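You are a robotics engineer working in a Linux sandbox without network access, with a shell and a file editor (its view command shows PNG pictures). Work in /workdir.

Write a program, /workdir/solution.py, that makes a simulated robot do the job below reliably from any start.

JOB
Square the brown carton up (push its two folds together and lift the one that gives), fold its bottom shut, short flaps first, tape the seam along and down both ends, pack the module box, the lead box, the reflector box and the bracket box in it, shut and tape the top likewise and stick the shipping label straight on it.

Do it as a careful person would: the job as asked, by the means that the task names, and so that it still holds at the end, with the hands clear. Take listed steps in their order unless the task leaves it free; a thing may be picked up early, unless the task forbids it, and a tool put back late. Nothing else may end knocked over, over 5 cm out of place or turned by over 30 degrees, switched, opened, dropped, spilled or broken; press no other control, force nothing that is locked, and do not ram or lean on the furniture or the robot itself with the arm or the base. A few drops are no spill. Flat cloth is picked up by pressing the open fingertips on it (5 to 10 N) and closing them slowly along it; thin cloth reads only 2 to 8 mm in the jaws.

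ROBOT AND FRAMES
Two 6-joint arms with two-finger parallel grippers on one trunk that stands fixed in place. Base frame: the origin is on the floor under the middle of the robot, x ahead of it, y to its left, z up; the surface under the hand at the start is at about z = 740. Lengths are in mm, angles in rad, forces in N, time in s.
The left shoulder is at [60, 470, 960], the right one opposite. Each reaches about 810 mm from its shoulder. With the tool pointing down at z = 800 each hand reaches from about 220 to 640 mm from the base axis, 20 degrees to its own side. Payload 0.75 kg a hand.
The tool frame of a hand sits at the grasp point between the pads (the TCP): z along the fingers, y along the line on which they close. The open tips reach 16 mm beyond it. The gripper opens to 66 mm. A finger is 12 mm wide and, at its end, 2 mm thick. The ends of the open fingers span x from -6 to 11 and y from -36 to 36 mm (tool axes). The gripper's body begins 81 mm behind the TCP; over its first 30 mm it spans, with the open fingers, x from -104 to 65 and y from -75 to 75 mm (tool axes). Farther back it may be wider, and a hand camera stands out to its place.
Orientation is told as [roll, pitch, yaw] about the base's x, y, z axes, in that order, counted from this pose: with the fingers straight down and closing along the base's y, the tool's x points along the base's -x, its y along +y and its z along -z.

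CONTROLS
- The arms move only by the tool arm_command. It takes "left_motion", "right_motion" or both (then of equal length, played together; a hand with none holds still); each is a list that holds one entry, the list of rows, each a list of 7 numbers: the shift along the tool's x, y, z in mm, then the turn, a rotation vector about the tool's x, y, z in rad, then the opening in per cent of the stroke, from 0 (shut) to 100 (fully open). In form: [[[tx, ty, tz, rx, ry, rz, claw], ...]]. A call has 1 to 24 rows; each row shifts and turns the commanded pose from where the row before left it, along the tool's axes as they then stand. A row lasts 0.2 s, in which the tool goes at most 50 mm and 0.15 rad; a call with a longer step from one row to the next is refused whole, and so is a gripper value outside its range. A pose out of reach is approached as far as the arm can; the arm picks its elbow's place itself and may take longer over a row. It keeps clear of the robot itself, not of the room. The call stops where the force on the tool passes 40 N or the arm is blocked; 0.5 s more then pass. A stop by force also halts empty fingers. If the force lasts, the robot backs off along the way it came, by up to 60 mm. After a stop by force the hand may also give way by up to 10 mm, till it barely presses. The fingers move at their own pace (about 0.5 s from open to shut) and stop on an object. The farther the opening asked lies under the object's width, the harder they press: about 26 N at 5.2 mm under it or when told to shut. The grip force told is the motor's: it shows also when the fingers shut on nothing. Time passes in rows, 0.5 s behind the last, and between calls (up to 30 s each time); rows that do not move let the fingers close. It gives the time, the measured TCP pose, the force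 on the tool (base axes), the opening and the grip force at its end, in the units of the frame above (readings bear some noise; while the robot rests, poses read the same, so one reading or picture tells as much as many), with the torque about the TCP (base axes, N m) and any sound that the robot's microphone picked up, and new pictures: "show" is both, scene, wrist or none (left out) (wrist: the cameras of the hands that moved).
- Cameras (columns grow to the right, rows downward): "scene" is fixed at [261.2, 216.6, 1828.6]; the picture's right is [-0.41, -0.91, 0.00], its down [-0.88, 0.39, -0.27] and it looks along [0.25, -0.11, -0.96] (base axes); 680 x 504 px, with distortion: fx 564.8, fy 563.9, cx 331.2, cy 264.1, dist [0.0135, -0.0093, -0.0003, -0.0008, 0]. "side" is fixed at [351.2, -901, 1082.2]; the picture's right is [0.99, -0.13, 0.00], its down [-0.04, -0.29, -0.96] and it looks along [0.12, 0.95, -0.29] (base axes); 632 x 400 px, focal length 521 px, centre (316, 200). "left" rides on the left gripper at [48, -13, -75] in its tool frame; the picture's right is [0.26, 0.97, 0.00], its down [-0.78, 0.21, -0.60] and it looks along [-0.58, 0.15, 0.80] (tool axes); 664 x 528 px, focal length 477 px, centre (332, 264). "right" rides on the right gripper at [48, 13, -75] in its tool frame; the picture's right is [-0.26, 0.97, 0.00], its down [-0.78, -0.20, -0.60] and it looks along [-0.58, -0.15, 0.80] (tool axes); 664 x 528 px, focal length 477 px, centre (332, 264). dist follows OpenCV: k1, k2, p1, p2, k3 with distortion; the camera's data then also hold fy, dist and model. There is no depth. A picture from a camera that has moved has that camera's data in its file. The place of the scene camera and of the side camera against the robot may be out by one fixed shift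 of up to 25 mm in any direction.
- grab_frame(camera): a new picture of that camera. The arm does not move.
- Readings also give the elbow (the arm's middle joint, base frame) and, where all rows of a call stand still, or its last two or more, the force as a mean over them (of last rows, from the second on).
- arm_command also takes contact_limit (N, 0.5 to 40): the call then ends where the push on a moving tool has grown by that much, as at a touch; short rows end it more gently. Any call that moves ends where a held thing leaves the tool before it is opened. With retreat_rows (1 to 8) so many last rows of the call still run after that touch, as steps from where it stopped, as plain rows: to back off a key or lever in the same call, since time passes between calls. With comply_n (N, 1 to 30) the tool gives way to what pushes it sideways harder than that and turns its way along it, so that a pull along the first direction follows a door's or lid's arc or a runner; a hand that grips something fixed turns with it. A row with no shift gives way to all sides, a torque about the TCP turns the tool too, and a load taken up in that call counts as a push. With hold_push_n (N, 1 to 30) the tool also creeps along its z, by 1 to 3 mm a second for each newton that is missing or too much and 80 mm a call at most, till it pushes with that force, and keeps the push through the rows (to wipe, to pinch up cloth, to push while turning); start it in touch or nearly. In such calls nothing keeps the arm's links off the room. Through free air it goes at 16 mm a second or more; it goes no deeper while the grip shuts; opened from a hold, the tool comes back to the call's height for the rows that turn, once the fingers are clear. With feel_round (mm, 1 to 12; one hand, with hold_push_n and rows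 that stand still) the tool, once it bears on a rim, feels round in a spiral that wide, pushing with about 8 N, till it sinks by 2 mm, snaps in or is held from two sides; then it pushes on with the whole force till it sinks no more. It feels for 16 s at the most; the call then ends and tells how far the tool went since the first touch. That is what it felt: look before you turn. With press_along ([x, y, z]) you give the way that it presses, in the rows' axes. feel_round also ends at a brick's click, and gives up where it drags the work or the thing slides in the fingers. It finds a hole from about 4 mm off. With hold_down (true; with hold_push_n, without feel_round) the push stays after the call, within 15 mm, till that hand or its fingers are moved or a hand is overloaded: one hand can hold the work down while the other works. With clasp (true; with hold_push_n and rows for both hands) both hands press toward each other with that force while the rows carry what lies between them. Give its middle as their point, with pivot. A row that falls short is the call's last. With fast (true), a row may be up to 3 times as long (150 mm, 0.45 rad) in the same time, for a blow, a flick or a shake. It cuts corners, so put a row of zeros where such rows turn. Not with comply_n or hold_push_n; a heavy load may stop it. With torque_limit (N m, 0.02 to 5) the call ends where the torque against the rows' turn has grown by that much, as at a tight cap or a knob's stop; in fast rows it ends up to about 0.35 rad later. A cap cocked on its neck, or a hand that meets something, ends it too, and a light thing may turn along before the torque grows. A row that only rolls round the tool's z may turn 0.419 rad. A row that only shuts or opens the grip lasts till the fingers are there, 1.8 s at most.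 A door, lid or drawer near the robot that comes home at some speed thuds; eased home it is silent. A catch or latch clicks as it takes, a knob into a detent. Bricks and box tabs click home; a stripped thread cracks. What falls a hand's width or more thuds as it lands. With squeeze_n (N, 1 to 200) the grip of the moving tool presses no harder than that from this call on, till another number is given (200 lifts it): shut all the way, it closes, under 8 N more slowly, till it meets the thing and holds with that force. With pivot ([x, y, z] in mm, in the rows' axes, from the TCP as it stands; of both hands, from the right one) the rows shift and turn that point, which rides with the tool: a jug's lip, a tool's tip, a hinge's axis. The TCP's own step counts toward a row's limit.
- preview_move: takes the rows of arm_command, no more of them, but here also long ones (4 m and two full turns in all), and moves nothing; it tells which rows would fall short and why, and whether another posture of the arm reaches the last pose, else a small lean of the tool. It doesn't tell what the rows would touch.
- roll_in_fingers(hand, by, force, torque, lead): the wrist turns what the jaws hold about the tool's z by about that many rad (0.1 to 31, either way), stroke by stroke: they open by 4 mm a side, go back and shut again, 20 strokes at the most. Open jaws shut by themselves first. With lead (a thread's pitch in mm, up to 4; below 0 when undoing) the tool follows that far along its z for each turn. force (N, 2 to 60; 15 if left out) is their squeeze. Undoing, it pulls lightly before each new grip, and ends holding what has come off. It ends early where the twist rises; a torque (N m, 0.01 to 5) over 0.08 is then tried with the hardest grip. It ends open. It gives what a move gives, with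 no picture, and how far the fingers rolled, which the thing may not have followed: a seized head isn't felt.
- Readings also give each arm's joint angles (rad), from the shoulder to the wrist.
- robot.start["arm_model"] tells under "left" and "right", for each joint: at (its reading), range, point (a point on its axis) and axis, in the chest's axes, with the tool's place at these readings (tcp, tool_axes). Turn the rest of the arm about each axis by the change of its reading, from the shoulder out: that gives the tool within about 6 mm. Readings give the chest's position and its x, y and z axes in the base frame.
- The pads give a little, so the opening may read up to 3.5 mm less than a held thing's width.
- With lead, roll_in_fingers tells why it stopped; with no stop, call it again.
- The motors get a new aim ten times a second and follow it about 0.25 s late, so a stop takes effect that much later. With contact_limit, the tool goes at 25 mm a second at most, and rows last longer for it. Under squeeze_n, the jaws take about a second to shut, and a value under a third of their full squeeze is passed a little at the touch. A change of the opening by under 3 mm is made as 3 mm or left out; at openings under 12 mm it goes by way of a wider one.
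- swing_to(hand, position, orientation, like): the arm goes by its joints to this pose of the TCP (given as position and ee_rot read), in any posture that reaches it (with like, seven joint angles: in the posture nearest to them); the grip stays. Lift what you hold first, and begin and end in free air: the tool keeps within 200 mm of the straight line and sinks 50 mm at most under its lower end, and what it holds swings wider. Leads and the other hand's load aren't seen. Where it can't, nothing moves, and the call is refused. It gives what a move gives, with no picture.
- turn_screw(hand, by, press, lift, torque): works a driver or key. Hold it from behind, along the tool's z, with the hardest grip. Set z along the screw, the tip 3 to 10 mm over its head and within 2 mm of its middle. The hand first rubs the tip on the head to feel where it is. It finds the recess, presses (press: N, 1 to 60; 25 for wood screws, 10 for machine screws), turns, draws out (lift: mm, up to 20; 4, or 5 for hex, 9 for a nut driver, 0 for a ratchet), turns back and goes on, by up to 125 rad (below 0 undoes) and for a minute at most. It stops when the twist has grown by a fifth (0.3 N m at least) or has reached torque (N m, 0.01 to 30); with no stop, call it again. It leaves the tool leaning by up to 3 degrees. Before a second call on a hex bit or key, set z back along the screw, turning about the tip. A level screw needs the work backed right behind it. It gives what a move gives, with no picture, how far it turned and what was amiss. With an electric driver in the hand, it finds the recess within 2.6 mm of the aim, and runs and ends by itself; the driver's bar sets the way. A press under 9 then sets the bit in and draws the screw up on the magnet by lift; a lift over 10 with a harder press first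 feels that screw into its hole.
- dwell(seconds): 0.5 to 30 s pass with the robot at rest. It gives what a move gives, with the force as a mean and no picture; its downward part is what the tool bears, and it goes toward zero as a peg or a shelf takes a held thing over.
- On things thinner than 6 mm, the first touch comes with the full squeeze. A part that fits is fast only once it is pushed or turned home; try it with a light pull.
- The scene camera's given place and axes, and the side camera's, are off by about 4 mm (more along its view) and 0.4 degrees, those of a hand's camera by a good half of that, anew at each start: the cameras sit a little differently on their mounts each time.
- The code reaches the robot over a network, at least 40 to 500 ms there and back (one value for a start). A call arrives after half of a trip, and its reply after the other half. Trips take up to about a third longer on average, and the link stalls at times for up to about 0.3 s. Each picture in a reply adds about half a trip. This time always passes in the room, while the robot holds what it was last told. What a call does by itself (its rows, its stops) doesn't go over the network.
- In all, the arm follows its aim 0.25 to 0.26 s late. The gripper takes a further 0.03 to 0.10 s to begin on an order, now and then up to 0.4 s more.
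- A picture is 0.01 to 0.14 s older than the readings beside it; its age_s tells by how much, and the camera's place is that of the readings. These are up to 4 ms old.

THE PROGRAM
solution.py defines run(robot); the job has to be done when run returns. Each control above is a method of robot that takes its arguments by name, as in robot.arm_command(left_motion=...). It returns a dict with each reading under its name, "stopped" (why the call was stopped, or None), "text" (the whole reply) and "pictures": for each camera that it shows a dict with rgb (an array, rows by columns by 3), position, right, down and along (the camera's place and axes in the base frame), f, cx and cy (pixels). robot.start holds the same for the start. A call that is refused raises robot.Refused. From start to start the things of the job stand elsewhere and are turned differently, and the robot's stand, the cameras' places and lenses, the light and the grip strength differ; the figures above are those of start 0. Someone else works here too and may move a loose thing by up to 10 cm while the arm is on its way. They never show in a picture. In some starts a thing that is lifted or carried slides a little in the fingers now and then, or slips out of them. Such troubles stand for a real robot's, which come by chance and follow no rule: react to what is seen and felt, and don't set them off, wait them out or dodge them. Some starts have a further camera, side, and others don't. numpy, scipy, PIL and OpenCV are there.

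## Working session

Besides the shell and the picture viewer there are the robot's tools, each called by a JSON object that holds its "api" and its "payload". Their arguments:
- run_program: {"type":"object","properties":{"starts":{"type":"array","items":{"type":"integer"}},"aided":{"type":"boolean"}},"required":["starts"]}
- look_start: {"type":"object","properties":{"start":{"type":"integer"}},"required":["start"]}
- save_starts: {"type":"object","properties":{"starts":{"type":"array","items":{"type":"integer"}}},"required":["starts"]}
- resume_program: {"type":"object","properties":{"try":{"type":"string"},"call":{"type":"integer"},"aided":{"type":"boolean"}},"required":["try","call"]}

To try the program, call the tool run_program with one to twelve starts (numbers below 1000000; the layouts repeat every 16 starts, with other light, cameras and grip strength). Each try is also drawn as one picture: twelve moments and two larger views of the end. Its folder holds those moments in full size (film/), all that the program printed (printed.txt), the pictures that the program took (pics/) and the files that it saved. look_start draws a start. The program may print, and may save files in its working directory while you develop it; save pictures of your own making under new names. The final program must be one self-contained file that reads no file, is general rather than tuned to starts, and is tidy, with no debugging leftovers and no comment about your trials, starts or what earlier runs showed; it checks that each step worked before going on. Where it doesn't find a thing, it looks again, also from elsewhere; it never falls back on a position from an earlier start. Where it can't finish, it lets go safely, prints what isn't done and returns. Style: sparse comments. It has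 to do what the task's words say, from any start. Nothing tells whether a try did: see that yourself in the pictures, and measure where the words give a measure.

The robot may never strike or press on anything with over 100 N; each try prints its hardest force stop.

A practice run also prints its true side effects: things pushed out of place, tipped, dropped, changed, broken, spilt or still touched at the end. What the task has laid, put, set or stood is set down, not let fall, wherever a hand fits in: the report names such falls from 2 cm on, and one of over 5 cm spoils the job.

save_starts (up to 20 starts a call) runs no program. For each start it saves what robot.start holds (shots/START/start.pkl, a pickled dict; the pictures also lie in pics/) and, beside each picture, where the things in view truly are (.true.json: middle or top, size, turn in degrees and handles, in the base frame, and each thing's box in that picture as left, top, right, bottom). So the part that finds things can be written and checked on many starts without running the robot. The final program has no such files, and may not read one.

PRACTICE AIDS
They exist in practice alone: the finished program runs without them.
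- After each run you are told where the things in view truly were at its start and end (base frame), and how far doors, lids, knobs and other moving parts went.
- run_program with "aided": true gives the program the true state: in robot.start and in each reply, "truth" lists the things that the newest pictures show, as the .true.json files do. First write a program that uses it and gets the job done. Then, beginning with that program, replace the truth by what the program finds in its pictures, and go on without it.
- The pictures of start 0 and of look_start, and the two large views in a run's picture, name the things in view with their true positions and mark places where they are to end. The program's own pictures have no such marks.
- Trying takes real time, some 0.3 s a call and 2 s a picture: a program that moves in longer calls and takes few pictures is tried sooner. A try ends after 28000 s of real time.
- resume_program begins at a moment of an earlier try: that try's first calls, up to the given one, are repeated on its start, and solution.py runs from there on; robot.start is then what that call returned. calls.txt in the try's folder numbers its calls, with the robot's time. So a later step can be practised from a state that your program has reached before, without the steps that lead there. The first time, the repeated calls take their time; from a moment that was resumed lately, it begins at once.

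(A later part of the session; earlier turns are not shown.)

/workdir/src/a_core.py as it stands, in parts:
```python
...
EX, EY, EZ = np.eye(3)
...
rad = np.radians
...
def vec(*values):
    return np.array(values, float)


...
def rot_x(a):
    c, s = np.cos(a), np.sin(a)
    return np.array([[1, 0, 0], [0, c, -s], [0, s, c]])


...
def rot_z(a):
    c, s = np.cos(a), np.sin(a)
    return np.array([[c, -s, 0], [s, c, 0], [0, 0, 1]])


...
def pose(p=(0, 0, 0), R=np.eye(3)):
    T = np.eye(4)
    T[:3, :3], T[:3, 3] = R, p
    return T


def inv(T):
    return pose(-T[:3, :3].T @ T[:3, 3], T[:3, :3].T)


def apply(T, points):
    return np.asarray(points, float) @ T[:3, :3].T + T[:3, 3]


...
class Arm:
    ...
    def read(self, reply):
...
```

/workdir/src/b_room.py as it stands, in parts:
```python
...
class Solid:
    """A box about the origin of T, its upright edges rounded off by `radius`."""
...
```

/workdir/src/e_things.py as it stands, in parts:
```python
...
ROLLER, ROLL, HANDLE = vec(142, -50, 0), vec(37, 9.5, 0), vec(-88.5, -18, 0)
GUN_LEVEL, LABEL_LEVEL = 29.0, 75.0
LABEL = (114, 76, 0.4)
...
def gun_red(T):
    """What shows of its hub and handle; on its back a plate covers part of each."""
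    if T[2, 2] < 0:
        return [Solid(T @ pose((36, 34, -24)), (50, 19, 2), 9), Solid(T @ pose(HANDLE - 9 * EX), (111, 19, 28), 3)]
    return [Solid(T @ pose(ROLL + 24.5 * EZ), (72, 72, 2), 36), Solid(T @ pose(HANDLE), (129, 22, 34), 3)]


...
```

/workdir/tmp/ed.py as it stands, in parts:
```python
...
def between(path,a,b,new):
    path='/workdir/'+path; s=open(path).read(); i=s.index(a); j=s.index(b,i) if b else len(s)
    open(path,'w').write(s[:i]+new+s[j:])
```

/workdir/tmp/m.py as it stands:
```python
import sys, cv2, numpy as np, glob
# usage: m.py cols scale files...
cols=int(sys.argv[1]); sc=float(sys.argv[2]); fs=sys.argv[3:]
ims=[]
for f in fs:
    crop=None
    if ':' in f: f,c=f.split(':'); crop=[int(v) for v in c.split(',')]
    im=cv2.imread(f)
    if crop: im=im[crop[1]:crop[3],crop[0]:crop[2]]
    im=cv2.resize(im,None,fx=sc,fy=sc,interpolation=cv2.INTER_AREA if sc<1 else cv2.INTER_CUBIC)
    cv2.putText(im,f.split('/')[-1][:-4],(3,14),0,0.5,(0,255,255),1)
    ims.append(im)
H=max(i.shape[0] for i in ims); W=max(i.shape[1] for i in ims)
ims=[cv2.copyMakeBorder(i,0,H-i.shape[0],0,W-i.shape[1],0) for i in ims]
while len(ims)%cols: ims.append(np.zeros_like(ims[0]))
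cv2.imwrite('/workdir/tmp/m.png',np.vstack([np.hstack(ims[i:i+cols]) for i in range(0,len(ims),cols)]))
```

```bash
cd /workdir && cat src/g_flaps.py src/i_pack.py
```

```text
# ---------------------------------------------------------------- flaps, and turning the carton

SHORT, LONG = (1, 3), (0, 2)
OVERBENT = {SHORT: 138.0, LONG: 90.0}
HAND_BUT_TIPS = np.vstack([BODY, finger_points(0, 25)])


def sides_for(rig, carton, pair):
    """Gives each arm the one of two opposite sides that lies toward it."""
    return dict(zip(rig.arms, sorted(pair, key=lambda k: -carton.wall(k)[1, 3])))


def choose_pair(job, options, points, solids, enough=20.0):
    """Chooses for both arms from options(arm), so that the hands also keep clear of each other."""
    for first in (job.rig.right, job.rig.left):
        second = job.rig.other(first)
        try:
            (poses, tag), posture = choose(first, [(c, P, (P, tag)) for c, P, tag in options(first)], points, solids, enough)
            moving = [hand_solids(T, 0) for T in poses]
            return {first: (tag, posture), second: choose(second, options(second), points, solids, enough, moving)}
        except Failed:
            continue
    raise Failed("the two hands find no way to get there together")


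def on_flap(carton, k, fold, grasp, out=0.0):
    """Shut fingertips on the outer face of a flap. grasp: the hand's turn from square on, its tilt, its closing line."""
    turn, tilt, across = grasp
    wall, flap = carton.wall(k), carton.flap(k, fold)
    tilt = np.interp(fold, [-60, -10, 90, 140], [84, tilt, tilt, 12 + abs(turn) / 5])
    R = wall[:3, :3] @ tool_axes(lean(turn, tilt), across)
    return touch(apply(flap, (-CARD_THICK / 2, 0, np.interp(fold, [90, 140], [56, 51]))), -flap[:3, 0], R, out)


def fold_reached(carton, k, arm):
    x, _, z = apply(inv(carton.flap(k, 0)) @ arm.place(), TIP)
    return np.degrees(np.arctan2(x, z)) + 4


def plan_flaps(job, carton, pair):
    sides, far = sides_for(job.rig, carton, pair), OVERBENT[pair]
    first = min(carton.long if pair == LONG else carton.short, 0.0) - 4
    beside = carton.but(level=carton.level - 10).panels(20, LONG) * (pair == SHORT)

    def options(arm):
        found = []
        for turn in (0, 25, -25, 50, -50):
            for tilt in (32, 45):
                for across in (EX, -EX, EY, -EY):
                    grasp = (turn, tilt, across)
                    poses = [on_flap(carton, sides[arm], first, grasp, 25)]
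                    poses += [on_flap(carton, sides[arm], fold, grasp) for fold in np.linspace(first, far, 7)]
                    found.append((abs(turn) / 50 + (pair == LONG) * (abs(across[0]) + (45 - tilt) / 40), poses, grasp))
        return found

    return sides, first, choose_pair(job, options, HAND_BUT_TIPS, job.solids() + beside + carton.panels()[::2] + [TOP], 14)


def fold_flaps(job, pair, seconds):
    """Pushes two opposite flaps in at once and holds them there, so that the creases set."""
    rig, carton, far = job.rig, job.carton, OVERBENT[pair]
    sides, first, plans = plan_flaps(job, carton, pair)
    for arm, (_, posture) in plans.items():
        job.go(arm, posture, 0)
    job.glance()

    def push(steps, forces):
        rig.play({arm: [on_flap(carton, k, fold, plans[arm][0], out) for fold, out, _ in steps] for arm, k in sides.items()},
                 loads={arm: [[(-carton.flap(k, fold)[:3, 0] * forces[arm] * share, TIP)] for fold, _, share in steps]
                        for arm, k in sides.items()})

    forces = dict.fromkeys(rig.arms, 6.0 if pair == LONG else 4.0)
    push([(first, out, 0) for out in (18, 12, 6, 2)], forces)
    for begin, end in zip((first, 36, 70), (36, 70, far)):
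        push([(fold, 0, np.interp(fold, [first + 4, first + 30], [0, 1])) for fold in np.linspace(begin, end, 3 + int((end - begin) / 5))], forces)
        more = dict(forces)
        for _ in range(5):
            behind = [arm for arm, k in sides.items() if fold_reached(carton, k, arm) < end - (3.5 if end == far else 12)
                      and -arm.force @ carton.flap(k, end)[:3, 0] < 24]
            if not behind:
                break
            more.update({arm: more[arm] + 3 for arm in behind})
            push([(end, 0, 1)] * 2, more)
    reached = min(fold_reached(carton, k, arm) for arm, k in sides.items())
    rig.wait(seconds)
    rest = 88.0 if pair == SHORT else 52.0
    push([(fold, 0, 0) for fold in np.arange(far - 3, rest - 30, -6)] + [(rest - 30, 15, 0), (rest - 30, 35, 0)], forces)
    check(reached > far - 14, "the flaps do not go down")
    job.carton = carton.but(angle=90.0, **{"short" if pair == SHORT else "long": rest})


def fold_short_flaps(job):
    if job.carton.level == BOTTOM_UP:
        make_square(job)
    else:
        job.survey()
        arrange(job, lambda carton: plan_flaps(job, carton, SHORT) and 0, (-55, -70, -42, 70, -90))
    fold_flaps(job, SHORT, 180)


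def fold_long_flaps(job):
    job.survey(*(job.carton.but(long=fold) for fold in (job.carton.long, 0.0, 40.0)), wanted=["tape gun"])
    arrange(job, lambda carton: plan_flaps(job, carton, LONG) and taping_cost(job, carton), TAPING_AZIMUTHS)
    fold_flaps(job, LONG, 120)


def spread_flaps(job):
    """Bends the long top flaps outward, to let a hand in."""
    rig = job.rig
    job.survey(free=("long",))
    carton = job.carton
    sides = sides_for(rig, carton, LONG)

    def hand(arm, fold, out, up, grasp):
        flap = carton.flap(sides[arm], fold)
        R = carton.wall(sides[arm])[:3, :3] @ tool_axes(lean(*grasp), -EY)
        return shifted(touch(apply(flap, (CARD_THICK / 2, 0, 60)), flap[:3, 0], R, out), up * EZ)

    first = min(carton.long, 0.0)
    steps = [(first, 17, up) for up in (50, 36, 24, 12, 0)] + [(first, out, 0) for out in (13, 9)]
    steps += [(fold, np.interp(fold, [-30, 0], [0, 7]), 0) for fold in np.linspace(first - 4, -96, 22)]
    steps += [(-96, 0, 0)] * 40 + [(fold, 3, 0) for fold in range(-90, -41, 8)] + [(-40, 8, up) for up in (10, 30, 50)]
    plans = choose_pair(job, lambda arm: [(abs(turn) / 60 + tilt / 30, [hand(arm, *step, (turn, tilt)) for step in steps[:30:4]], (turn, tilt))
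                                          for turn in (0, 50, -50) for tilt in (10, 16, 22)], SHUT_HAND, job.solids(), 12)
    for arm, (_, posture) in plans.items():
        job.go(arm, posture, 0)
    job.glance()
    job.carton = carton.but(long=-50.0)
    rig.play({arm: [hand(arm, *step, plans[arm][0]) for step in steps] for arm in rig.arms},
             loads={arm: [[(carton.flap(k, fold)[:3, 0] * np.interp(n, [7, 11, 68, 69], [0, 5, 5, 0]), TIP)]
                          for n, (fold, _, _) in enumerate(steps)] for arm, k in sides.items()})
    job.survey(free=("long",))
    check(job.carton.long < -38, "the top flaps do not stay spread")


def sweep_room(job, cartons):
    """The least room that the walls of these cartons have."""
    rims = [apply(carton.place, np.linspace(carton.corner(k), carton.corner(k + 1), 12) + z * EZ)
            for carton in cartons for k in range(4) for z in (10, 70)]
    return room([pose()], np.vstack(rims), job.solids()) - CARD_THICK


def plan_swivel(job, target):
    """Both hands' postures and ways to take the carton between the fingertips and turn and shift it.
    Spread flaps are pinched instead of the walls beneath them."""
    carton, here = job.carton, job.carton.place
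    turn = wrap(heading(target) - heading(here), np.pi)
    turn += np.pi * (turn < -rad(75))
    steps = [(0, out) for out in (35, 27, 19, 12, 7, 3, 0, -2, -4, -5, -5, -5)]
    steps += [(t, -5) for t in np.linspace(0, 1, 6 + int(abs(turn) * 9 + apart(here, target)[0] / 12))]
    steps += [(1, out) for out in (-5, -5, -5, 0, 5, 15, 25, 35)]
    keys = steps[:1] + [(t, 0) for t in np.linspace(0, 1, 5)] + steps[-1:]
    placed = {t: carton.but(place=planar(*blend(here, target, t)[:2, 3], heading(here) + t * turn)) for t, _ in keys + steps}
    check(sweep_room(job, [placed[t] for t, _ in steps[11:-7]]) > 0, "there is no room to turn the carton")

    def plan(pair):
        pinched = pair == LONG and carton.long < -20
        frames = {arm: {t: placed[t].flap(k, carton.long) if pinched else placed[t].wall(k) for t in placed}
                  for arm, k in sides_for(job.rig, placed[0.5], pair).items()}

        def hand(arm, t, out, first, last, tilt, roll):
            F, swerve = frames[arm][t], first + t * (last - first)
            if pinched:
                return F @ tip_at((0, 0, FLAP - 17 + out), rot_x(rad(swerve)) @ stance(90, 0, roll))
            return touch(apply(F, (-CARD_THICK / 2, 0, carton.level - 30)), -F[:3, 0], F[:3, :3] @ stance(swerve, tilt, roll), out)

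        grasps = [(a, b, tilt, roll) for a in (-40, -20, 0, 20, 40) for b in (-40, -20, 0, 20, 40)
                  for tilt in (58, 42)[:2 - pinched] for roll in (0, 180)]
        plans = choose_pair(job, lambda arm: [((abs(g[0]) + abs(g[1]) + abs(58 - g[2])) / 90, [hand(arm, *key, *g) for key in keys], g)
                                              for g in grasps], OPEN_HAND if pinched else SHUT_HAND, job.solids() + [TOP])
        openings = [34 * pinched * (not 8 <= k < len(steps) - 8) for k in range(1, len(steps))]
        return 0, (openings, {arm: (posture, [hand(arm, *step, *grasp) for step in steps[1:]])
                              for arm, (grasp, posture) in plans.items()})

    return cheapest(plan, [(abs(placed[0.5].wall(pair[0])[0, 0]), pair) for pair in (LONG, SHORT)])


def swivel(job, target):
    openings, plans = plan_swivel(job, target)
    for arm, (posture, _) in plans.items():
        job.go(arm, posture, openings[0])
    job.glance()
    job.carton = job.carton.but(place=target)
    job.rig.play({arm: way for arm, (_, way) in plans.items()}, dict.fromkeys(plans, openings))


def arrange(job, cost_of, azimuths, best_y=-10):
    """Turns and shifts the carton till cost_of finds the next step easy enough. The best azimuth comes first."""
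    def plan(place):
        cost = cost_of(job.carton.but(place=place))
        plan_swivel(job, place)
        return cost, (cost, place)

    def search(job):
        candidates = []
        for k, azimuth in enumerate(azimuths):
            for x in np.arange(max(345, job.edge + 85), 441, 18):
                for y in range(-130, 111, 24):
                    place = planar(x, y, rad(azimuth))
                    spare = sweep_room(job, [job.carton.but(place=place)])
                    if spare > 8:
                        candidates.append((0.35 * k + abs(x - 395) / 50 + abs(y - best_y) / 90 + max(0.0, 1 - spare / 50) ** 2, place))
        return cheapest(plan, candidates, 120)

    for limit in (1.5, 2.5, 4):
        try:
            if job.carton.place[0, 3] > job.edge + 62 and cost_of(job.carton) < limit:
                return
        except Failed:
            pass
        swivel(job, with_room(job, search)[1])
        job.survey()
    cost_of(job.carton)


def plan_flip(job, carton):
    """Both hands' ways to clasp the carton by its long walls, lift it, turn it end over end and set it down."""
    place = carton.facing_away().place
    rising = [(z, 0, np.interp(z, [RIM_X, 215], [20, 0])) for z in np.linspace(RIM_X, 215, 12)]
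    heights = [*np.linspace(215, 70, 16), *np.arange(66, UPRIGHT - HEIGHT / 2 - 2, -4)]
    sinking = [(z, np.pi, np.interp(z, [100, 200], [-36, 0])) for z in heights]
    steps = ([(*rising[0], out) for out in (30, 22, 14, 8, 3, 0, -2, -4)]
             + [(*step, -4) for step in rising + [(215, a, 0) for a in np.linspace(0, np.pi, 32)] + sinking]
             + [(*sinking[-1], out) for out in (-4, 0, 6, 16, 30)])
    check(place[0, 3] < job.board[0, 3] - 140, "the carton stands too near the board")

    def hand(arm, sense, roll, z, turn, tilt, out):
        R = stance(-90 * arm.side, 90 - tilt, roll)
        return place @ pose(z * EZ, rot_y(sense * turn)) @ touch(arm.side * (WIDTH / 2 + CARD_THICK) * EY, arm.side * EY, R, out)

    def plan(sense):
        rated = {arm: rate(arm, [(0, [hand(arm, sense, roll, *step) for step in steps[::5] + steps[-1:]], roll) for roll in (0, 180)],
                           OPEN_HAND, job.solids() + [TOP]) for arm in job.rig.arms}
        cost = sum(cost for cost, _, _ in rated.values()) / 3
        return cost, (cost, {arm: (posture, [hand(arm, sense, roll, *step) for step in steps],
                                   [[(place[:3, 1] * arm.side * 6 * (out < -3), TIP)] for *_, out in steps])
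                             for arm, (_, roll, posture) in rated.items()})

    return cheapest(plan, [(0, 1), (0, -1)])


def turn_over(job):
    """Either way up the carton has the same outline; the tape tells which side is on top."""
    job.survey()
    if seam_taped(job) > 0.5:
        arrange(job, lambda carton: plan_flip(job, carton)[0], (-10, 5, -22), 35)
        _, plans = plan_flip(job, job.carton)
        for arm, (posture, _, _) in plans.items():
            job.go(arm, posture, 56)
        job.glance()
        job.rig.play({arm: plan[1] for arm, plan in plans.items()}, loads={arm: plan[2] for arm, plan in plans.items()})
        job.survey()
        check(seam_taped(job) < 0.5, "the carton is not turned over")
    job.carton = Carton(job.carton.place, UPRIGHT)


# ---------------------------------------------------------------- packing

FLOOR = 2 * CARD_THICK + 0.6
INSIDE = (WIDTH - CARD_THICK) / 2
PACKING_AZIMUTHS = (-15, -35, 5)


def packed_solids(job, carton):
    return [Solid(carton.place @ T, job.sizes[name]) for name, T in job.packed.items()]


def slots_for(job, name):
    """Places in the carton's frame. The module box lies along one wall and the others are stacked across
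    beside it, in the middle, where the short flaps do not sweep."""
    size = job.sizes[name]
    if name == "module box":
        return [pose((0, 0, FLOOR + size[2] / 2), rot_z(yaw)) for yaw in (0, np.pi)]
    side = -np.sign(job.packed["module box"][1, 3])
    below = FLOOR + sum(job.sizes[other][2] for other in job.packed if other != "module box")
    y = INSIDE - size[0] / 2 + 2.5 if below == FLOOR else 30
    return [pose((0, side * y, below + size[2] / 2), rot_z(yaw)) for yaw in (np.pi / 2, -np.pi / 2)]


def plan_put(job, carton, arm, name, hold):
    """The way down into the carton. Beside the module box, a box slides down the wall."""
    size, options = job.sizes[name], []
    for slot in slots_for(job, name):
        y, z = slot[1:3, 3]
        over = max(12, FLOOR + 48 + size[2] / 2 - z)
        for gap in (0, 6, 12):
            way = [(0, -y / 2, 125 + size[2] / 2 - z), (0, -y / 4, over + 15), (0, -y / 4, over), (0, 0, over), (0, 0, gap)]
            poses = [carton.place @ shifted(slot, d) @ hold for d in way]
            options.append((gap / 10, poses, (poses, slot)))
    points = np.vstack([BODY, finger_points(min(STROKE, width_in(size, hold) + 7))])
    return rate(arm, options, points, carton.panels() + packed_solids(job, carton) + job.solids(name), 8)


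def plan_shove(job, carton, arm):
    """The fingertips' way to push the module box against the wall on this arm's side."""
    side, size = arm.side * np.sign(carton.place[1, 1]), job.sizes["module box"]
    first, last = job.packed["module box"][1, 3] - side * size[1] / 2, side * (INSIDE - size[1] + 1)
    options, z = [], FLOOR + size[2] - 12
    for begin in (-14, -20, -26, -32):
        for end in (0, 8, -8):
            for roll in (0, 180):
                start = first - side * (11 - begin / 4)
                spots = [(start, 135, begin), (start, z, begin), (last, z, end), (last - 10 * side, z, end), (start, 135, begin)]
                poses = [carton.place @ touch(vec(0, y, up), -side * EY, stance(90 * side, tilt, roll)) for y, up, tilt in spots]
                options.append((abs(end) / 30 - (begin + 14) / 40, poses, (poses, side)))
    return rate(arm, options, SHUT_HAND, carton.panels() + job.solids(), 8)


def shove_module(job):
    rig = job.rig
    job.survey(free=("long",), wanted=["lead box"])
    arm = rig.left if job.places["lead box"][1, 3] > 0 else rig.right
    arrange(job, lambda carton: plan_shove(job, carton, arm)[0] / 2, PACKING_AZIMUTHS, 35 * arm.side)
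    _, (poses, side), posture = plan_shove(job, job.carton, arm)
    job.go(arm, posture, 0)
    job.glance()
    rig.move(arm, poses[1], step=12)
    rig.move(arm, *poses[2:4], step=4)
    rig.move(arm, poses[4], step=12)
    job.packed["module box"][1, 3] = side * (INSIDE - job.sizes["module box"][1] / 2)


def plan_pick(job, carton, name, grasps):
    def plan(grasp):
        arm, hold, _ = grasp
        check(room(reaching(job.places[name] @ hold), OPEN_HAND, carton.panels()) > 12, f"the carton is in the way of the {name}")
        cost = plan_put(job, carton, arm, name, hold)[0]
        return cost, (cost, grasp)

    return cheapest(plan, grasps)


def plan_draw(job, carton, arm, name):
    """The fingertips' way to hook over the far edge of a box and draw it closer."""
    box, size, solids = job.places[name], job.sizes[name], job.solids(name) + [carton.bulk()]
    toward, options = azimuth_of(box[:3, 3] - arm.shoulder), []
    for axis, half in ((sign * box[:3, k], size[k] / 2) for k in (0, 1) for sign in (1, -1)):
        off = wrap(azimuth_of(axis) - toward, 360)
        barred = room([shifted(box, -d * axis) for d in (25, 50, 80)], Solid(pose(), size).points(), solids) < 3
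        for tilt, turn, aside, roll in product((42, 32, 52), (0, 12, -12, 25, -25, 45, -45), (0, 14), (0, 180)):
            if max(abs(off), abs(off - turn)) < 70:
                spot = box[:3, 3] + size[2] / 2 * EZ + axis * (half + 7 + 9 * np.tan(rad(tilt))) + np.copysign(aside, off) * np.cross(EZ, axis)
                poses = [tip_at(spot + d, stance(toward + turn, tilt, roll))
                         for d in (30 * EZ, -10 * EZ, -10 * EZ - 90 * axis, 40 * EZ - 85 * axis)]
                options.append((abs(off) / 60 + tilt / 60 + abs(turn) / 90 + aside / 50 + 3 * barred, poses, poses))
    return rate(arm, options, SHUT_HAND, solids + [TOP], 12)


def draw_near(job, name):
    arm = job.rig.left if job.places[name][1, 3] > 0 else job.rig.right
    arrange(job, lambda carton: plan_draw(job, carton, arm, name)[0] / 2, PACKING_AZIMUTHS, -70 * arm.side)
    _, poses, posture = plan_draw(job, job.carton, arm, name)
    job.go(arm, posture, 0)
    job.glance()
    job.rig.move(arm, *poses[1:], step=6)
    job.survey(free=("long",), wanted=[name])


def easiest(grasps, name):
    check(grasps, f"no hand can take the {name}")
    return min(cost for cost, _ in grasps), grasps


def fetch(job, name):
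    """Takes a box that lies where the carton has to stand and sets it down at the side."""
    arrange(job, lambda carton: easiest(grasps_for(job, name, job.solids(name) + [carton.bulk()]), name)[0] / 2,
            PACKING_AZIMUTHS, -np.copysign(70, job.places[name][1, 3]))
    plan_aside(job, name, [job.carton.bulk()])[1]()
    job.survey(free=("long",), wanted=[name])


def pick(job, name):
    def plan(job):
        return easiest(grasps_for(job, name, job.solids(name)), name)

    def prepare():
        _, grasps = with_room(job, plan, 1.5, name)
        arrange(job, lambda carton: plan_pick(job, carton, name, grasps)[0] / 2, PACKING_AZIMUTHS, 35 * grasps[0][1][0].side)

    for _ in range(3):
        if not grasps_for(job, name, job.solids("tape gun", *BOXES)):
            draw_near(job, name)
    try:
        prepare()
    except Failed:
        fetch(job, name)
        prepare()
    _, grasp = plan_pick(job, job.carton, name, plan(job)[1])
    take_box(job, name, *grasp)
    return grasp[0]


def seen_inside(job, name):
    """Whether the box shows in the carton's mouth, to the scene camera or else to a hand's."""
    def shows(view):
        mouth = view.shade([Solid(job.carton.top(), (LENGTH - 10, WIDTH - 10, 1))])
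        top = view.shade([Solid(job.carton.place @ job.packed[name] @ pose(job.sizes[name] * EZ / 2), job.sizes[name] * (1, 1, 0))])
        return (view.tinted(*TINTS[name]) & mouth & grown(top, int(np.sqrt(top.sum())))).sum() > 0.15 * top.sum()

    job.park()
    return shows(job.rig.look()) or shows(job.peek(job.rig.left, job.carton.top()[:3, 3], [(-45, 0), (-45, 12)], 230))


def put_in(job, name):
    rig = job.rig
    job.survey(free=("long",), wanted=[name])
    arm = pick(job, name)
    job.go(arm, plan_put(job, job.carton, arm, name, job.held[arm][1])[2])
    job.check_grip(arm)
    job.glance()
    hold = job.held[arm][1]
    _, (poses, slot), _ = plan_put(job, job.carton, arm, name, hold)
    rig.move(arm, poses[0], step=14)
    rig.settle(arm)
    rig.move(arm, poses[1], step=12)
    rig.move(arm, *poses[2:], step=5)
    check(arm.miss()[2] < 12, f"the {name} does not go down into the carton")
    job.let_go(arm)
    rig.grip(arm, width_in(job.sizes[name], hold) + 7)
    job.packed[name] = slot
    rig.move(arm, shifted(poses[-1], 22 * EZ), step=5)
    rig.move(arm, poses[0], step=14)


def pack(job, name):
    if name not in job.packed:
        put_in(job, name)
    if not seen_inside(job, name):
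        del job.packed[name]
        raise Failed(f"the {name} is not to be seen in the carton")
    job.loose.remove(name)
```

```bash
cd /workdir && for s in $(seq 84 95); do echo "== $s"; grep -B4 -A1 "ck_16" runs/118_start$s/log.txt | grep -o "\(glance\|survey\) \[[0-9]*\]\|th [0-9]* \(bb\|bt\|fb\).*" | tr '\n' ' ' | sed 's/[bflr]b=[0-9]* \?//g'; echo; done; sed -n 60,76p runs/118_start94/log.txt | cut -c1-170; sed -n 590,650p runs/118_start94/calls.txt | cut -c1-100 | head -70
```

```text
== 84
survey [648] glance [658] th 88 bt=-55 ft=-57 lt=83 rt=82 survey [667] glance [677] th 88 bt=-54 ft=-56 lt=83 rt=82 survey [695] 
== 85
survey [647] glance [655] th 88 bt=-56 ft=-58 lt=83 rt=83 survey [663] glance [673] th 88 bt=-55 ft=-56 lt=83 rt=82 survey [689] 
== 86
survey [634] glance [644] th 87 bt=-52 ft=-52 lt=91 rt=95 survey [662] th 87 bt=-51 ft=-52 lt=91 rt=91 glance [674] th 87 bt=-51 ft=-52 lt=91 rt=91 survey [690] 
== 87
survey [647] th 89 bt=-56 ft=-57 lt=83 rt=82 glance [657] th 89 bt=-56 ft=-57 lt=83 rt=82 survey [675] th 89 bt=-56 ft=-57 lt=83 rt=82 glance [689] th 89 bt=-56 ft=-57 lt=83 rt=82 survey [705] 
== 88
survey [651] glance [661] th 87 bt=-56 ft=-58 lt=93 rt=96 survey [670] glance [683] th 87 bt=-56 ft=-57 lt=92 rt=94 survey [699] 
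== 89
survey [573] glance [583] th 87 bt=-56 ft=-58 lt=93 rt=95 survey [592] glance [606] th 87 bt=-56 ft=-58 lt=90 rt=92 survey [622] 
== 90
survey [615] glance [625] th 87 bt=-53 ft=-55 lt=92 rt=95 survey [634] glance [647] th 87 bt=-53 ft=-55 lt=91 rt=94 survey [663] 
== 91
survey [583] glance [593] th 87 bt=-57 ft=-58 lt=92 rt=95 survey [602] glance [616] th 87 bt=-56 ft=-59 lt=91 rt=92 survey [635] 
== 92
survey [576] glance [586] th 87 bt=-56 ft=-58 lt=92 rt=94 survey [595] glance [605] th 87 bt=-56 ft=-58 lt=91 rt=82 survey [621] 
== 93
survey [644] glance [654] th 88 bt=-54 ft=-56 lt=83 rt=83 survey [672] th 88 bt=-54 ft=-56 lt=83 rt=82 glance [685] th 88 bt=-54 ft=-56 lt=83 rt=82 survey [701] 
== 94
survey [583] glance [593] th 87 bt=-56 ft=-58 lt=92 rt=93 survey [602] glance [610] th 87 bt=-56 ft=-58 lt=83 rt=92 survey [647] th 88 bt=14 ft=33 lt=88 rt=85 
== 95
survey [596] glance [606] th 89 bt=-57 ft=-59 lt=83 rt=83 survey [615] glance [629] th 89 bt=-57 ft=-58 lt=83 rt=82 survey [645] 
  glance [491] | true [403.  38. 792.] az -16 axis [  0   0 100] th 87 bb=90 bt=-58 fb=90 ft=-59
== ck_13_pack: call 501 t 1240 cpu 33
  survey [502] [406.  36.] az -15 103 th 90 short 0 long -57 | true [([385.0, -37.0, 792.0], 164.0, 90)]
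  glance [519] | true [403.  38. 792.] az -16 axis [  0   0 100] th 87 bb=90 bt=-58 fb=90 ft=-59
== ck_14_pack: call 533 t 1288 cpu 34
  survey [534] [406.  36.] az -15 103 th 90 short 0 long -57 | true [([385.0, -37.0, 792.0], 164.0, 90)]
  glance [542] | true [403.  38. 792.] az -16 axis [  0   0 100] th 87 bb=90 bt=-58 fb=90 ft=-59
  survey [552] [398.  -4.] az -51 103 th 90 short 0 long -57 | true [([337.0, -53.0, 792.0], 128.0, 90)]
  glance [560] | true [395.  -3. 792.] az -52 axis [  0   0 100] th 87 bt=-57 ft=-58 lb=90 rb=90
== ck_15_fold_short_flaps: call 576 t 1551 cpu 38
  survey [583] [401.  -7.] az -51 103 th 90 short 88 long -57 | true [([339.0, -56.0, 792.0], 128.0, 90)]
  glance [593] | true [398.  -6. 792.] az -52 axis [  0   0 100] th 87 bb=90 bt=-56 fb=90 ft=-58 lt=92 rt=93
  survey [602] [396.  -8.] az -39 103 th 90 short 88 long -57 | true [([347.0, -68.0, 792.0], 140.0, 90)]
  glance [610] | true [394.  -7. 792.] az -40 axis [  0   0 100] th 87 bb=90 bt=-56 fb=90 ft=-58 lb=90 lt=83 rt=92
== ck_16_fold_long_flaps: call 622 t 1766 cpu 49
  survey [647] [424.  13.] az -36 103 th 90 short 88 long 16 | true [417.  12. 792.] az -38 axis [  0   0 100] th 88 bt=14 fb=90 ft=33 lb=90 lt=88 rb=90 rt=85
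  survey [664] [421.  13.] az -38 103 th 90 short 88 long 16 | true [418.  12. 792.] az -38 axis [  0   0 100] th 88 bt=14 fb=90 ft=33 lb=90 lt=88 rt=85
590 1583.3 s arm_command
591 1585.2 s swing_to
592 1587.0 s swing_to
593 1587.4 s grab_frame
594 1591.4 s arm_command
595 1595.4 s arm_command
596 1597.3 s swing_to
597 1599.2 s swing_to
598 1600.7 s swing_to
599 1602.5 s swing_to
600 1604.3 s swing_to
601 1606.1 s swing_to
602 1606.5 s grab_frame
603 1609.6 s arm_command
604 1611.9 s swing_to
605 1614.0 s swing_to
606 1615.5 s arm_command
607 1617.2 s arm_command
608 1619.3 s swing_to
609 1621.2 s swing_to
610 1621.7 s grab_frame
611 1623.7 s arm_command
612 1629.0 s arm_command
613 1631.8 s arm_command
614 1634.1 s arm_command
615 1635.5 s arm_command
616 1636.8 s arm_command
617 1638.1 s arm_command
618 1669.0 s dwell
619 1700.0 s dwell
620 1730.9 s dwell
621 1761.9 s dwell
622 1765.8 s arm_command
623 1767.5 s swing_to
624 1769.2 s swing_to
625 1770.9 s swing_to
626 1772.6 s swing_to
627 1774.3 s swing_to
628 1776.0 s swing_to
629 1776.5 s grab_frame
630 1780.8 s arm_command
631 1782.7 s swing_to
632 1784.5 s swing_to
633 1786.3 s swing_to
634 1787.8 s dwell
635 1788.2 s grab_frame
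636 1792.2 s swing_to
637 1794.0 s swing_to
638 1795.8 s swing_to
639 1797.8 s arm_command
640 1799.6 s swing_to
641 1801.4 s swing_to
642 1803.3 s swing_to
643 1804.7 s dwell
644 1805.1 s grab_frame
645 1808.8 s swing_to
646 1810.7 s swing_to
647 1812.5 s swing_to
648 1813.0 s grab_frame
649 1817.7 s swing_to
650 1819.5 s swing_to
```

```bash
cd /workdir && cat runs/110_start54/printed.txt | head; ls -d runs/*start54*; grep -l "thud" runs/1*_start*/log.txt | grep -v 117_ ; grep -h "thud" $(grep -l "thud" runs/1*_start*/log.txt | grep -v 117_); python3 tmp/m.py 2 1 $(ls runs/112_start55/pics/*scene.png | tail -1) $(ls runs/117_start73/pics/*side.png | tail -1) $(ls runs/117_start74/pics/*side.png | tail -1) $(ls runs/117_start83/pics/*side.png | tail -1)
```

```text
open flat: stopped in row 4 (right hand): the force on the tool passed its limit at 40 N (the readings are from after the stop); the commanded pose is now the measured one
tape seam: stopped in row 15 (right hand): the held thing left the tool; the commanded pose is now the measured one
runs/110_start54
runs/112_start55/log.txt
   #732 swing_to: heard: thud
```

View /workdir/tmp/m.png

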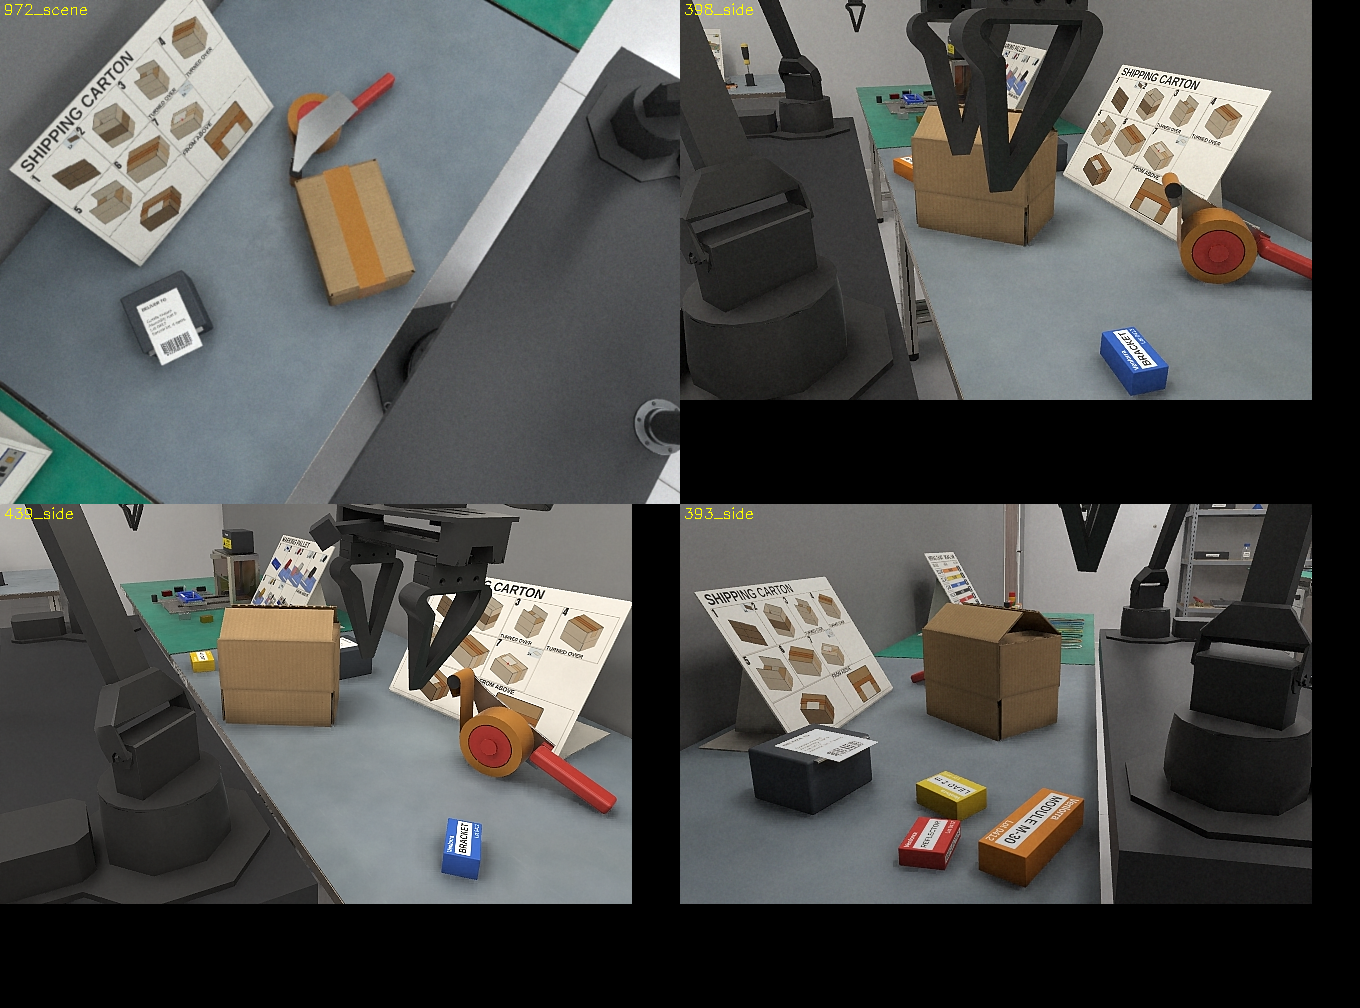

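```bash
cd /workdir && cat src/c_vision.py && sed -n 1,40p src/d_calib.py && tail -c +1500 tmp/lib.py
```

```text
# ---------------------------------------------------------------- pictures

class View:
    """A picture with its camera."""

    def __init__(self, picture, white=None, arm=None):
        self.rgb = np.asarray(picture["rgb"], np.float32) * (np.float32(1) if white is None else np.float32(white))
        self.T = camera_pose(picture)
        self.focal = vec(picture["f"], picture.get("fy", picture["f"]))
        self.centre = vec(picture["cx"], picture["cy"])
        self.dist = picture.get("dist")
        self.arm, self.opening, self.q = arm, arm and arm.width, None

    def project(self, points, T=None):
        Q = apply(inv(self.T if T is None else T), points)
        u = Q[..., :2] / np.maximum(Q[..., 2:], 1.0)
        if self.dist is not None:
            k1, k2, p1, p2, k3 = self.dist
            x, y = u[..., :1], u[..., 1:]
            r = np.minimum(x * x + y * y, 1.5)
            u = u * (1 + r * (k1 + r * (k2 + r * k3))) + np.concatenate(
                [2 * p1 * x * y + p2 * (r + 2 * x * x), p1 * (r + 2 * y * y) + 2 * p2 * x * y], -1)
        return u * self.focal + self.centre

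    def rays(self, pixels):
        u = (np.asarray(pixels, float) - self.centre) / self.focal
        if self.dist is not None:
            u = cv2.undistortPoints(u.reshape(-1, 1, 2), np.eye(3), np.asarray(self.dist, float)).reshape(u.shape)
        return np.concatenate([u, np.ones_like(u[..., :1])], -1) @ self.T[:3, :3].T

    def on_plane(self, pixels, z):
        d = self.rays(pixels)
        return self.T[:3, 3] + d * (z - self.T[2, 3]) / d[..., 2:]

    def sample(self, image, pixels, outside=0):
        g = np.clip(pixels, -9, 9000).astype(np.float32)
        return cv2.remap(image, g[..., 0], g[..., 1], cv2.INTER_LINEAR, borderValue=outside)

    def flatten(self, frame, xs, ys, image=None):
        """The picture as it falls on the frame's xy plane; rows go with xs, columns with ys."""
        X, Y = np.meshgrid(xs, ys, indexing="ij")
        return self.sample(self.rgb if image is None else image,
                           self.project(apply(frame, np.stack([X, Y, 0 * X], -1))))

    def warmth(self):
        return (self.rgb[..., 0] - self.rgb[..., 2]) / (self.rgb.sum(2) + 40)

    def brightness(self):
        return np.log(self.rgb.sum(2) + 30)

    def colours(self):
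        """Hue (-30 to 330 degrees), saturation and value."""
        h, s, v = cv2.split(cv2.cvtColor(cv2.GaussianBlur(self.rgb, (0, 0), 0.6) / 255, cv2.COLOR_RGB2HSV))
        return (h + 30) % 360 - 30, s, v

    def tinted(self, low, high, saturation):
        h, s, v = self.colours()
        return (h > low) & (h < high) & (s > saturation) & (v > 0.12)

    def pale(self):
        _, s, v = self.colours()
        return (s < 0.16) & (v > 0.68)

    def cover(self, bodies):
        """Where convex bodies, given by their corners, lie in the picture."""
        mask = np.zeros(self.rgb.shape[:2], np.uint8)
        for corners in bodies:
            depth = apply(inv(self.T), corners)[:, 2] - 15
            i, j = np.nonzero((depth[:, None] > 0) & (depth < 0))
            cuts = corners[i] + (corners[j] - corners[i]) * (depth[i] / (depth[i] - depth[j]))[:, None]
            if depth.max() > 0:
                pixels = self.project(np.vstack([corners[depth > 0], cuts]))
                cv2.fillConvexPoly(mask, cv2.convexHull(np.int32(np.round(pixels * 16))), 1, shift=4)
        return mask > 0

    def shade(self, solids):
        return self.cover(solid.corners() for solid in solids)

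    def fingers(self):
        """Where a hand's own fingers fill its picture."""
        if not self.arm:
            return np.zeros(self.rgb.shape[:2], bool)
        points = apply(self.T @ inv(self.arm.mount), finger_points(self.opening))
        near = grown(self.cover([points[0::2], points[1::2]]), 6)
        dark = (self.rgb.sum(2) < 190) & (np.abs(self.warmth()) < 0.06) & grown(near, 70)
        return near | grown(cv2.morphologyEx(np.uint8(dark), cv2.MORPH_OPEN, np.ones((15, 15))), 4)


def grown(mask, by):
    return cv2.dilate(mask.astype(np.uint8), np.ones((2 * by + 1, 2 * by + 1))) > 0


def blobs(mask, least, gap=0):
    """The mask with its larger patches filled out to their hulls, and the patches' middles.
    Parts that lie within the gap of each other make one patch."""
    filled, middles = np.zeros(mask.shape, np.uint8), []
    closed = cv2.morphologyEx(mask.astype(np.uint8), cv2.MORPH_CLOSE, np.ones((5, 5)))
    parts = [part for part in cv2.findContours(closed, cv2.RETR_EXTERNAL, cv2.CHAIN_APPROX_SIMPLE)[0]
             if cv2.contourArea(cv2.convexHull(part)) > least / 4]
    groups = cv2.connectedComponents(np.uint8(grown(cv2.drawContours(filled.copy(), parts, -1, 1, -1), int(gap / 2))))[1]
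    labels = [groups[part[0, 0, 1], part[0, 0, 0]] for part in parts]
    for label in set(labels):
        hull = cv2.convexHull(np.vstack([part for part, its in zip(parts, labels) if its == label]))
        m = cv2.moments(hull)
        if m["m00"] > least:
            cv2.fillConvexPoly(filled, hull, 1)
            middles.append(vec(m["m10"], m["m01"]) / m["m00"])
    return filled > 0, middles


def agreement(view, solids, mask, hidden):
    """How well the solids cover the mask about them, and how much of them is in sight."""
    model = view.shade(solids)
    seen = model & ~hidden
    either = seen | (mask & ~hidden & grown(model, 4 + int(np.sqrt(model.sum()) / 8)))
    whole = np.vstack([view.project(solid.corners()) for solid in solids])
    framed = np.clip(whole, 0, mask.shape[::-1])
    inside = np.divide(*(cv2.contourArea(cv2.convexHull(np.float32(u))) + 1 for u in (framed, whole)))
    return (seen & mask).sum() / (either.sum() + 1), inside * seen.sum() / (model.sum() + 1)


def contour_of(view, solids, hidden):
    """The solids' outer contour as weights on their corners, with its normals."""
    corners = [view.project(solid.corners()) for solid in solids]
    total, first = sum(len(u) for u in corners), 0
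    weights, normals = [np.zeros((0, total))], [np.zeros((0, 2))]
    for u in corners:
        hull = cv2.convexHull(np.float32(u), returnPoints=False).ravel()
        for i, j in zip(hull, np.roll(hull, -1)):
            n = int(min(np.linalg.norm(u[j] - u[i]) / 3 + 0.6, 60))
            if n:
                w = np.zeros((n, total))
                w[:, first + j] = (np.arange(n) + 0.5) / n
                w[:, first + i] = 1 - w[:, first + j]
                weights.append(w)
                normals.append([unit((u[j] - u[i])[::-1] * (1, -1))] * n)
        first += len(u)
    weights, normals = np.vstack(weights), np.vstack(normals)
    outside = weights @ np.vstack(corners) + 2.5 * normals
    covered = map_coordinates(np.uint8(view.shade(solids) | hidden), outside.T[::-1], order=0, cval=1)
    return weights[covered == 0], normals[covered == 0]


def fit_outline(view, mask, hidden, shape, guess, spread):
    """The values for which the solids of shape(values) have the mask's outline."""
    gap = np.subtract(*(cv2.distanceTransform(np.uint8(m), cv2.DIST_L2, 5) for m in (~mask, mask)))
    gap = np.clip(gap - 0.5 * np.sign(gap), -500, 500)
    x, spread = vec(*guess), vec(*spread)

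    def pixels(values):
        return view.project(np.vstack([solid.corners() for solid in shape(values)]))

    for scale in (24, 16, 12, 8, 6, 4, 3, 2, 1.5, 1.2, 1.2):
        weights, normals = contour_of(view, shape(x), hidden)
        u = pixels(x)
        off = map_coordinates(gap, (weights @ u).T[::-1], order=1, mode="nearest")
        J = np.column_stack([(weights @ (pixels(x + 0.01 * step) - u) * normals).sum(1) * 100
                             for step in np.diag(spread)])
        w = 0.5 / (1 + (off / scale) ** 2) / max(1, scale / 3)
        x = x - spread * np.linalg.solve(J.T * w @ J + np.eye(len(x)), J.T @ (w * off) + (x - guess) / spread)
    return x


def best_fit(view, mask, hidden, shape, guesses, spread, fits=2):
    """Fits from the likeliest guesses. Gives the agreement, the share in sight and the values."""
    ranked = sorted(guesses, key=lambda x: -np.prod(agreement(view, shape(x), mask, hidden)))
    fitted = [fit_outline(view, mask, hidden, shape, guess, spread) for guess in ranked[:fits]]
    found = [(*agreement(view, shape(x), mask, hidden), x) for x in fitted]
    return max(found, key=lambda f: f[0] * f[1] ** 0.25, default=(0.0, 0.0, None))


def outline(segments, spacing):
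    """Points, directions and kinds along (from, to, kind) segments."""
    P, D, K = [], [], []
    for a, b, kind in segments:
        a, b = vec(*a), vec(*b)
        n = max(2, int(np.linalg.norm(b - a) / spacing) + 1)
        P.append(np.linspace(a, b, n))
        D += [unit(b - a)] * n
        K += [kind] * n
    return np.vstack(P), np.array(D), np.array(K)


def search(view, T, P, D, reach, score, hidden):
    """Seeks the best score across each point's line. Gives which were found, where, and the normals."""
    u = view.project(P, T)
    t = view.project(P + D, T) - u
    t /= np.linalg.norm(t, axis=1, keepdims=True) + 1e-9
    n = np.column_stack([t[:, 1], -t[:, 0]])
    s = np.arange(-reach - 8, reach + 9)
    grid = u[:, None] + n[:, None] * s[None, :, None]

    def profile(image, outside=0):
        return np.mean([view.sample(image, grid + k * t[:, None], outside) for k in (-3, -1.5, 0, 1.5, 3)], 0)

    value = score(profile)
    value[cv2.dilate((profile(hidden, 1) > 0).astype(np.uint8), np.ones((1, 5))) > 0] = 0
    value[:, :8] = value[:, -8:] = 0
    i = value.argmax(1).clip(1, len(s) - 2)
    a, b, c = (value[np.arange(len(P)), i + k] for k in (-1, 0, 1))
    offset = s[i] + 0.5 * (a - c) / (a - 2 * b + c - 1e-9)
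    return (b > 1) & (a > 0) & (c > 0), u + n * offset[:, None], n


# ---------------------------------------------------------------- calibration on the flat carton

LENGTH, WIDTH, HEIGHT, FLAP = 220.0, 150.0, 101.0, 76.0
RIM_X = HEIGHT / 2 + FLAP
CARD = vec(170, 140, 103)
RIM, CREASE = 0, 1


def flat_outline():
    """Rims and creases of the flat carton, from the middle of the wall that it lies on."""
    segments = []
    for s in (1, -1):
        for a, b, kind in [((126.5, -250, 11.5), (126.5, -50, 11.5), RIM), ((126.5, -30, 3), (126.5, 100, 3), RIM),
                           ((120, 107.3, 5), (58, 107.3, 5), RIM), ((58, -257, 11.5), (120, -257, 11.5), RIM),
                           ((42, 110, 6), (8, 110, 6), RIM), ((8, -260.4, 11.5), (42, -260.4, 11.5), RIM),
                           ((56, -40, 11), (116, -40, 11), CREASE), ((8, -40, 11), (40, -40, 11), CREASE),
                           ((50.5, -250, 12), (50.5, -50, 12), CREASE), ((47, -30, 11), (47, 100, 7), CREASE)]:
            a, b = vec(*a) * (s, 1, 1), vec(*b) * (s, 1, 1)
            segments.append((a, b, kind) if s > 0 else (b, a, kind))
    return outline(segments, 14)


FLAT = flat_outline()
FLAT_MIDDLE = vec(0, -75, 8)


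def match_flat(view, frame, reaches):
    """Fits the camera to the flat carton at `frame`. Gives the matched points and how well they fit."""
    P, D, kinds = apply(frame, FLAT[0]), FLAT[1] @ frame[:3, :3].T, FLAT[2]
    warmth, brightness, hidden = view.warmth(), view.brightness(), np.float32(view.fingers())
    blur = np.clip(2.2 * view.focal[0] / np.linalg.norm(view.T[:3, 3] - frame[:3, 3]), 1.5, 3)

    def score(profile):
        rim = gaussian_filter1d(profile(warmth), 1.5, axis=1, order=1) / 0.02
        crease = gaussian_filter1d(profile(brightness), blur, axis=1, order=2) / 0.0008
        return np.where(kinds[:, None] == RIM, rim, crease)

    x = np.zeros(6)
, -1, (0, 0, 255), 1)
    cv2.drawContours(im, cv2.findContours(np.uint8(view.shade(solids)), cv2.RETR_LIST, cv2.CHAIN_APPROX_NONE)[0], -1, colour, 1)
    return im
def pictures_of(run):
    """(call number, path, camera) of every picture that a try took."""
    calls = [int(l.split()[0]) for l in open(f'/workdir/runs/{run}/calls.txt') if 'grab_frame' in l and l[0].isdigit()]
    pics = sorted((p for p in glob.glob(f'/workdir/runs/{run}/pics/*.png') if not os.path.basename(p).startswith('000')), key=lambda p: int(os.path.basename(p).split('_')[0]))
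    return [(n, p, p[:-4].split('_')[-1]) for n, p in zip(calls, pics)], len(calls) - len(pics)
def ck_call(path):
    class U(pickle.Unpickler):
        def persistent_load(self, k): return None if k == 'robot' else globals()[k[4:]]
    return U(open('/workdir/runs/' + path, 'rb')).load()[0]
```

```bash
cd /workdir && cat tmp/ed.py && cat > tmp/p1.py <<'E'
exec(open('tmp/ed.py').read())
between('src/e_things.py', 'def gun_red(T):', '    if name == "label":\n        return [(vec(*LABEL)', '''def gun_red(T, view):
    """What shows of its handle and hub; on its back a plate covers part of each."""
    if apply(inv(T), view.T[:3, 3])[2] < -150:
        return [Solid(T @ pose(HANDLE - 9 * EX), (111, 19, 28), 3), Solid(T @ pose((36, 34, -24)), (50, 19, 2), 9)]
    return [Solid(T @ pose(HANDLE), (129, 22, 34), 3), Solid(T @ pose(ROLL + 24.5 * EZ), (72, 72, 2), 36)]


def ways_to_lie(name):
    """A thing's sizes and its poses over a place on the table. The gun may also stand on its roll and handle."""
    if name == "tape gun":
        return [(None, pose(GUN_LEVEL * EZ)), (None, pose((GUN_LEVEL - 3) * EZ, rot_x(np.pi))),
                (None, pose(48.5 * EZ, rot_x(-np.pi / 2) @ rot_z(rad(-21))))]
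''')
E
grep -n "def between" -A8 tmp/ed.py | head -20
```

```text
def sub(path, *pairs):
    path='/workdir/'+path; s=open(path).read()
    for a,b in zip(pairs[::2],pairs[1::2]):
        assert s.count(a)==1,(path,s.count(a),a)
        s=s.replace(a,b)
    open(path,'w').write(s)
def between(path,a,b,new):
    path='/workdir/'+path; s=open(path).read(); i=s.index(a); j=s.index(b,i) if b else len(s)
    open(path,'w').write(s[:i]+new+s[j:])
7:def between(path,a,b,new):
8-    path='/workdir/'+path; s=open(path).read(); i=s.index(a); j=s.index(b,i) if b else len(s)
9-    open(path,'w').write(s[:i]+new+s[j:])
```

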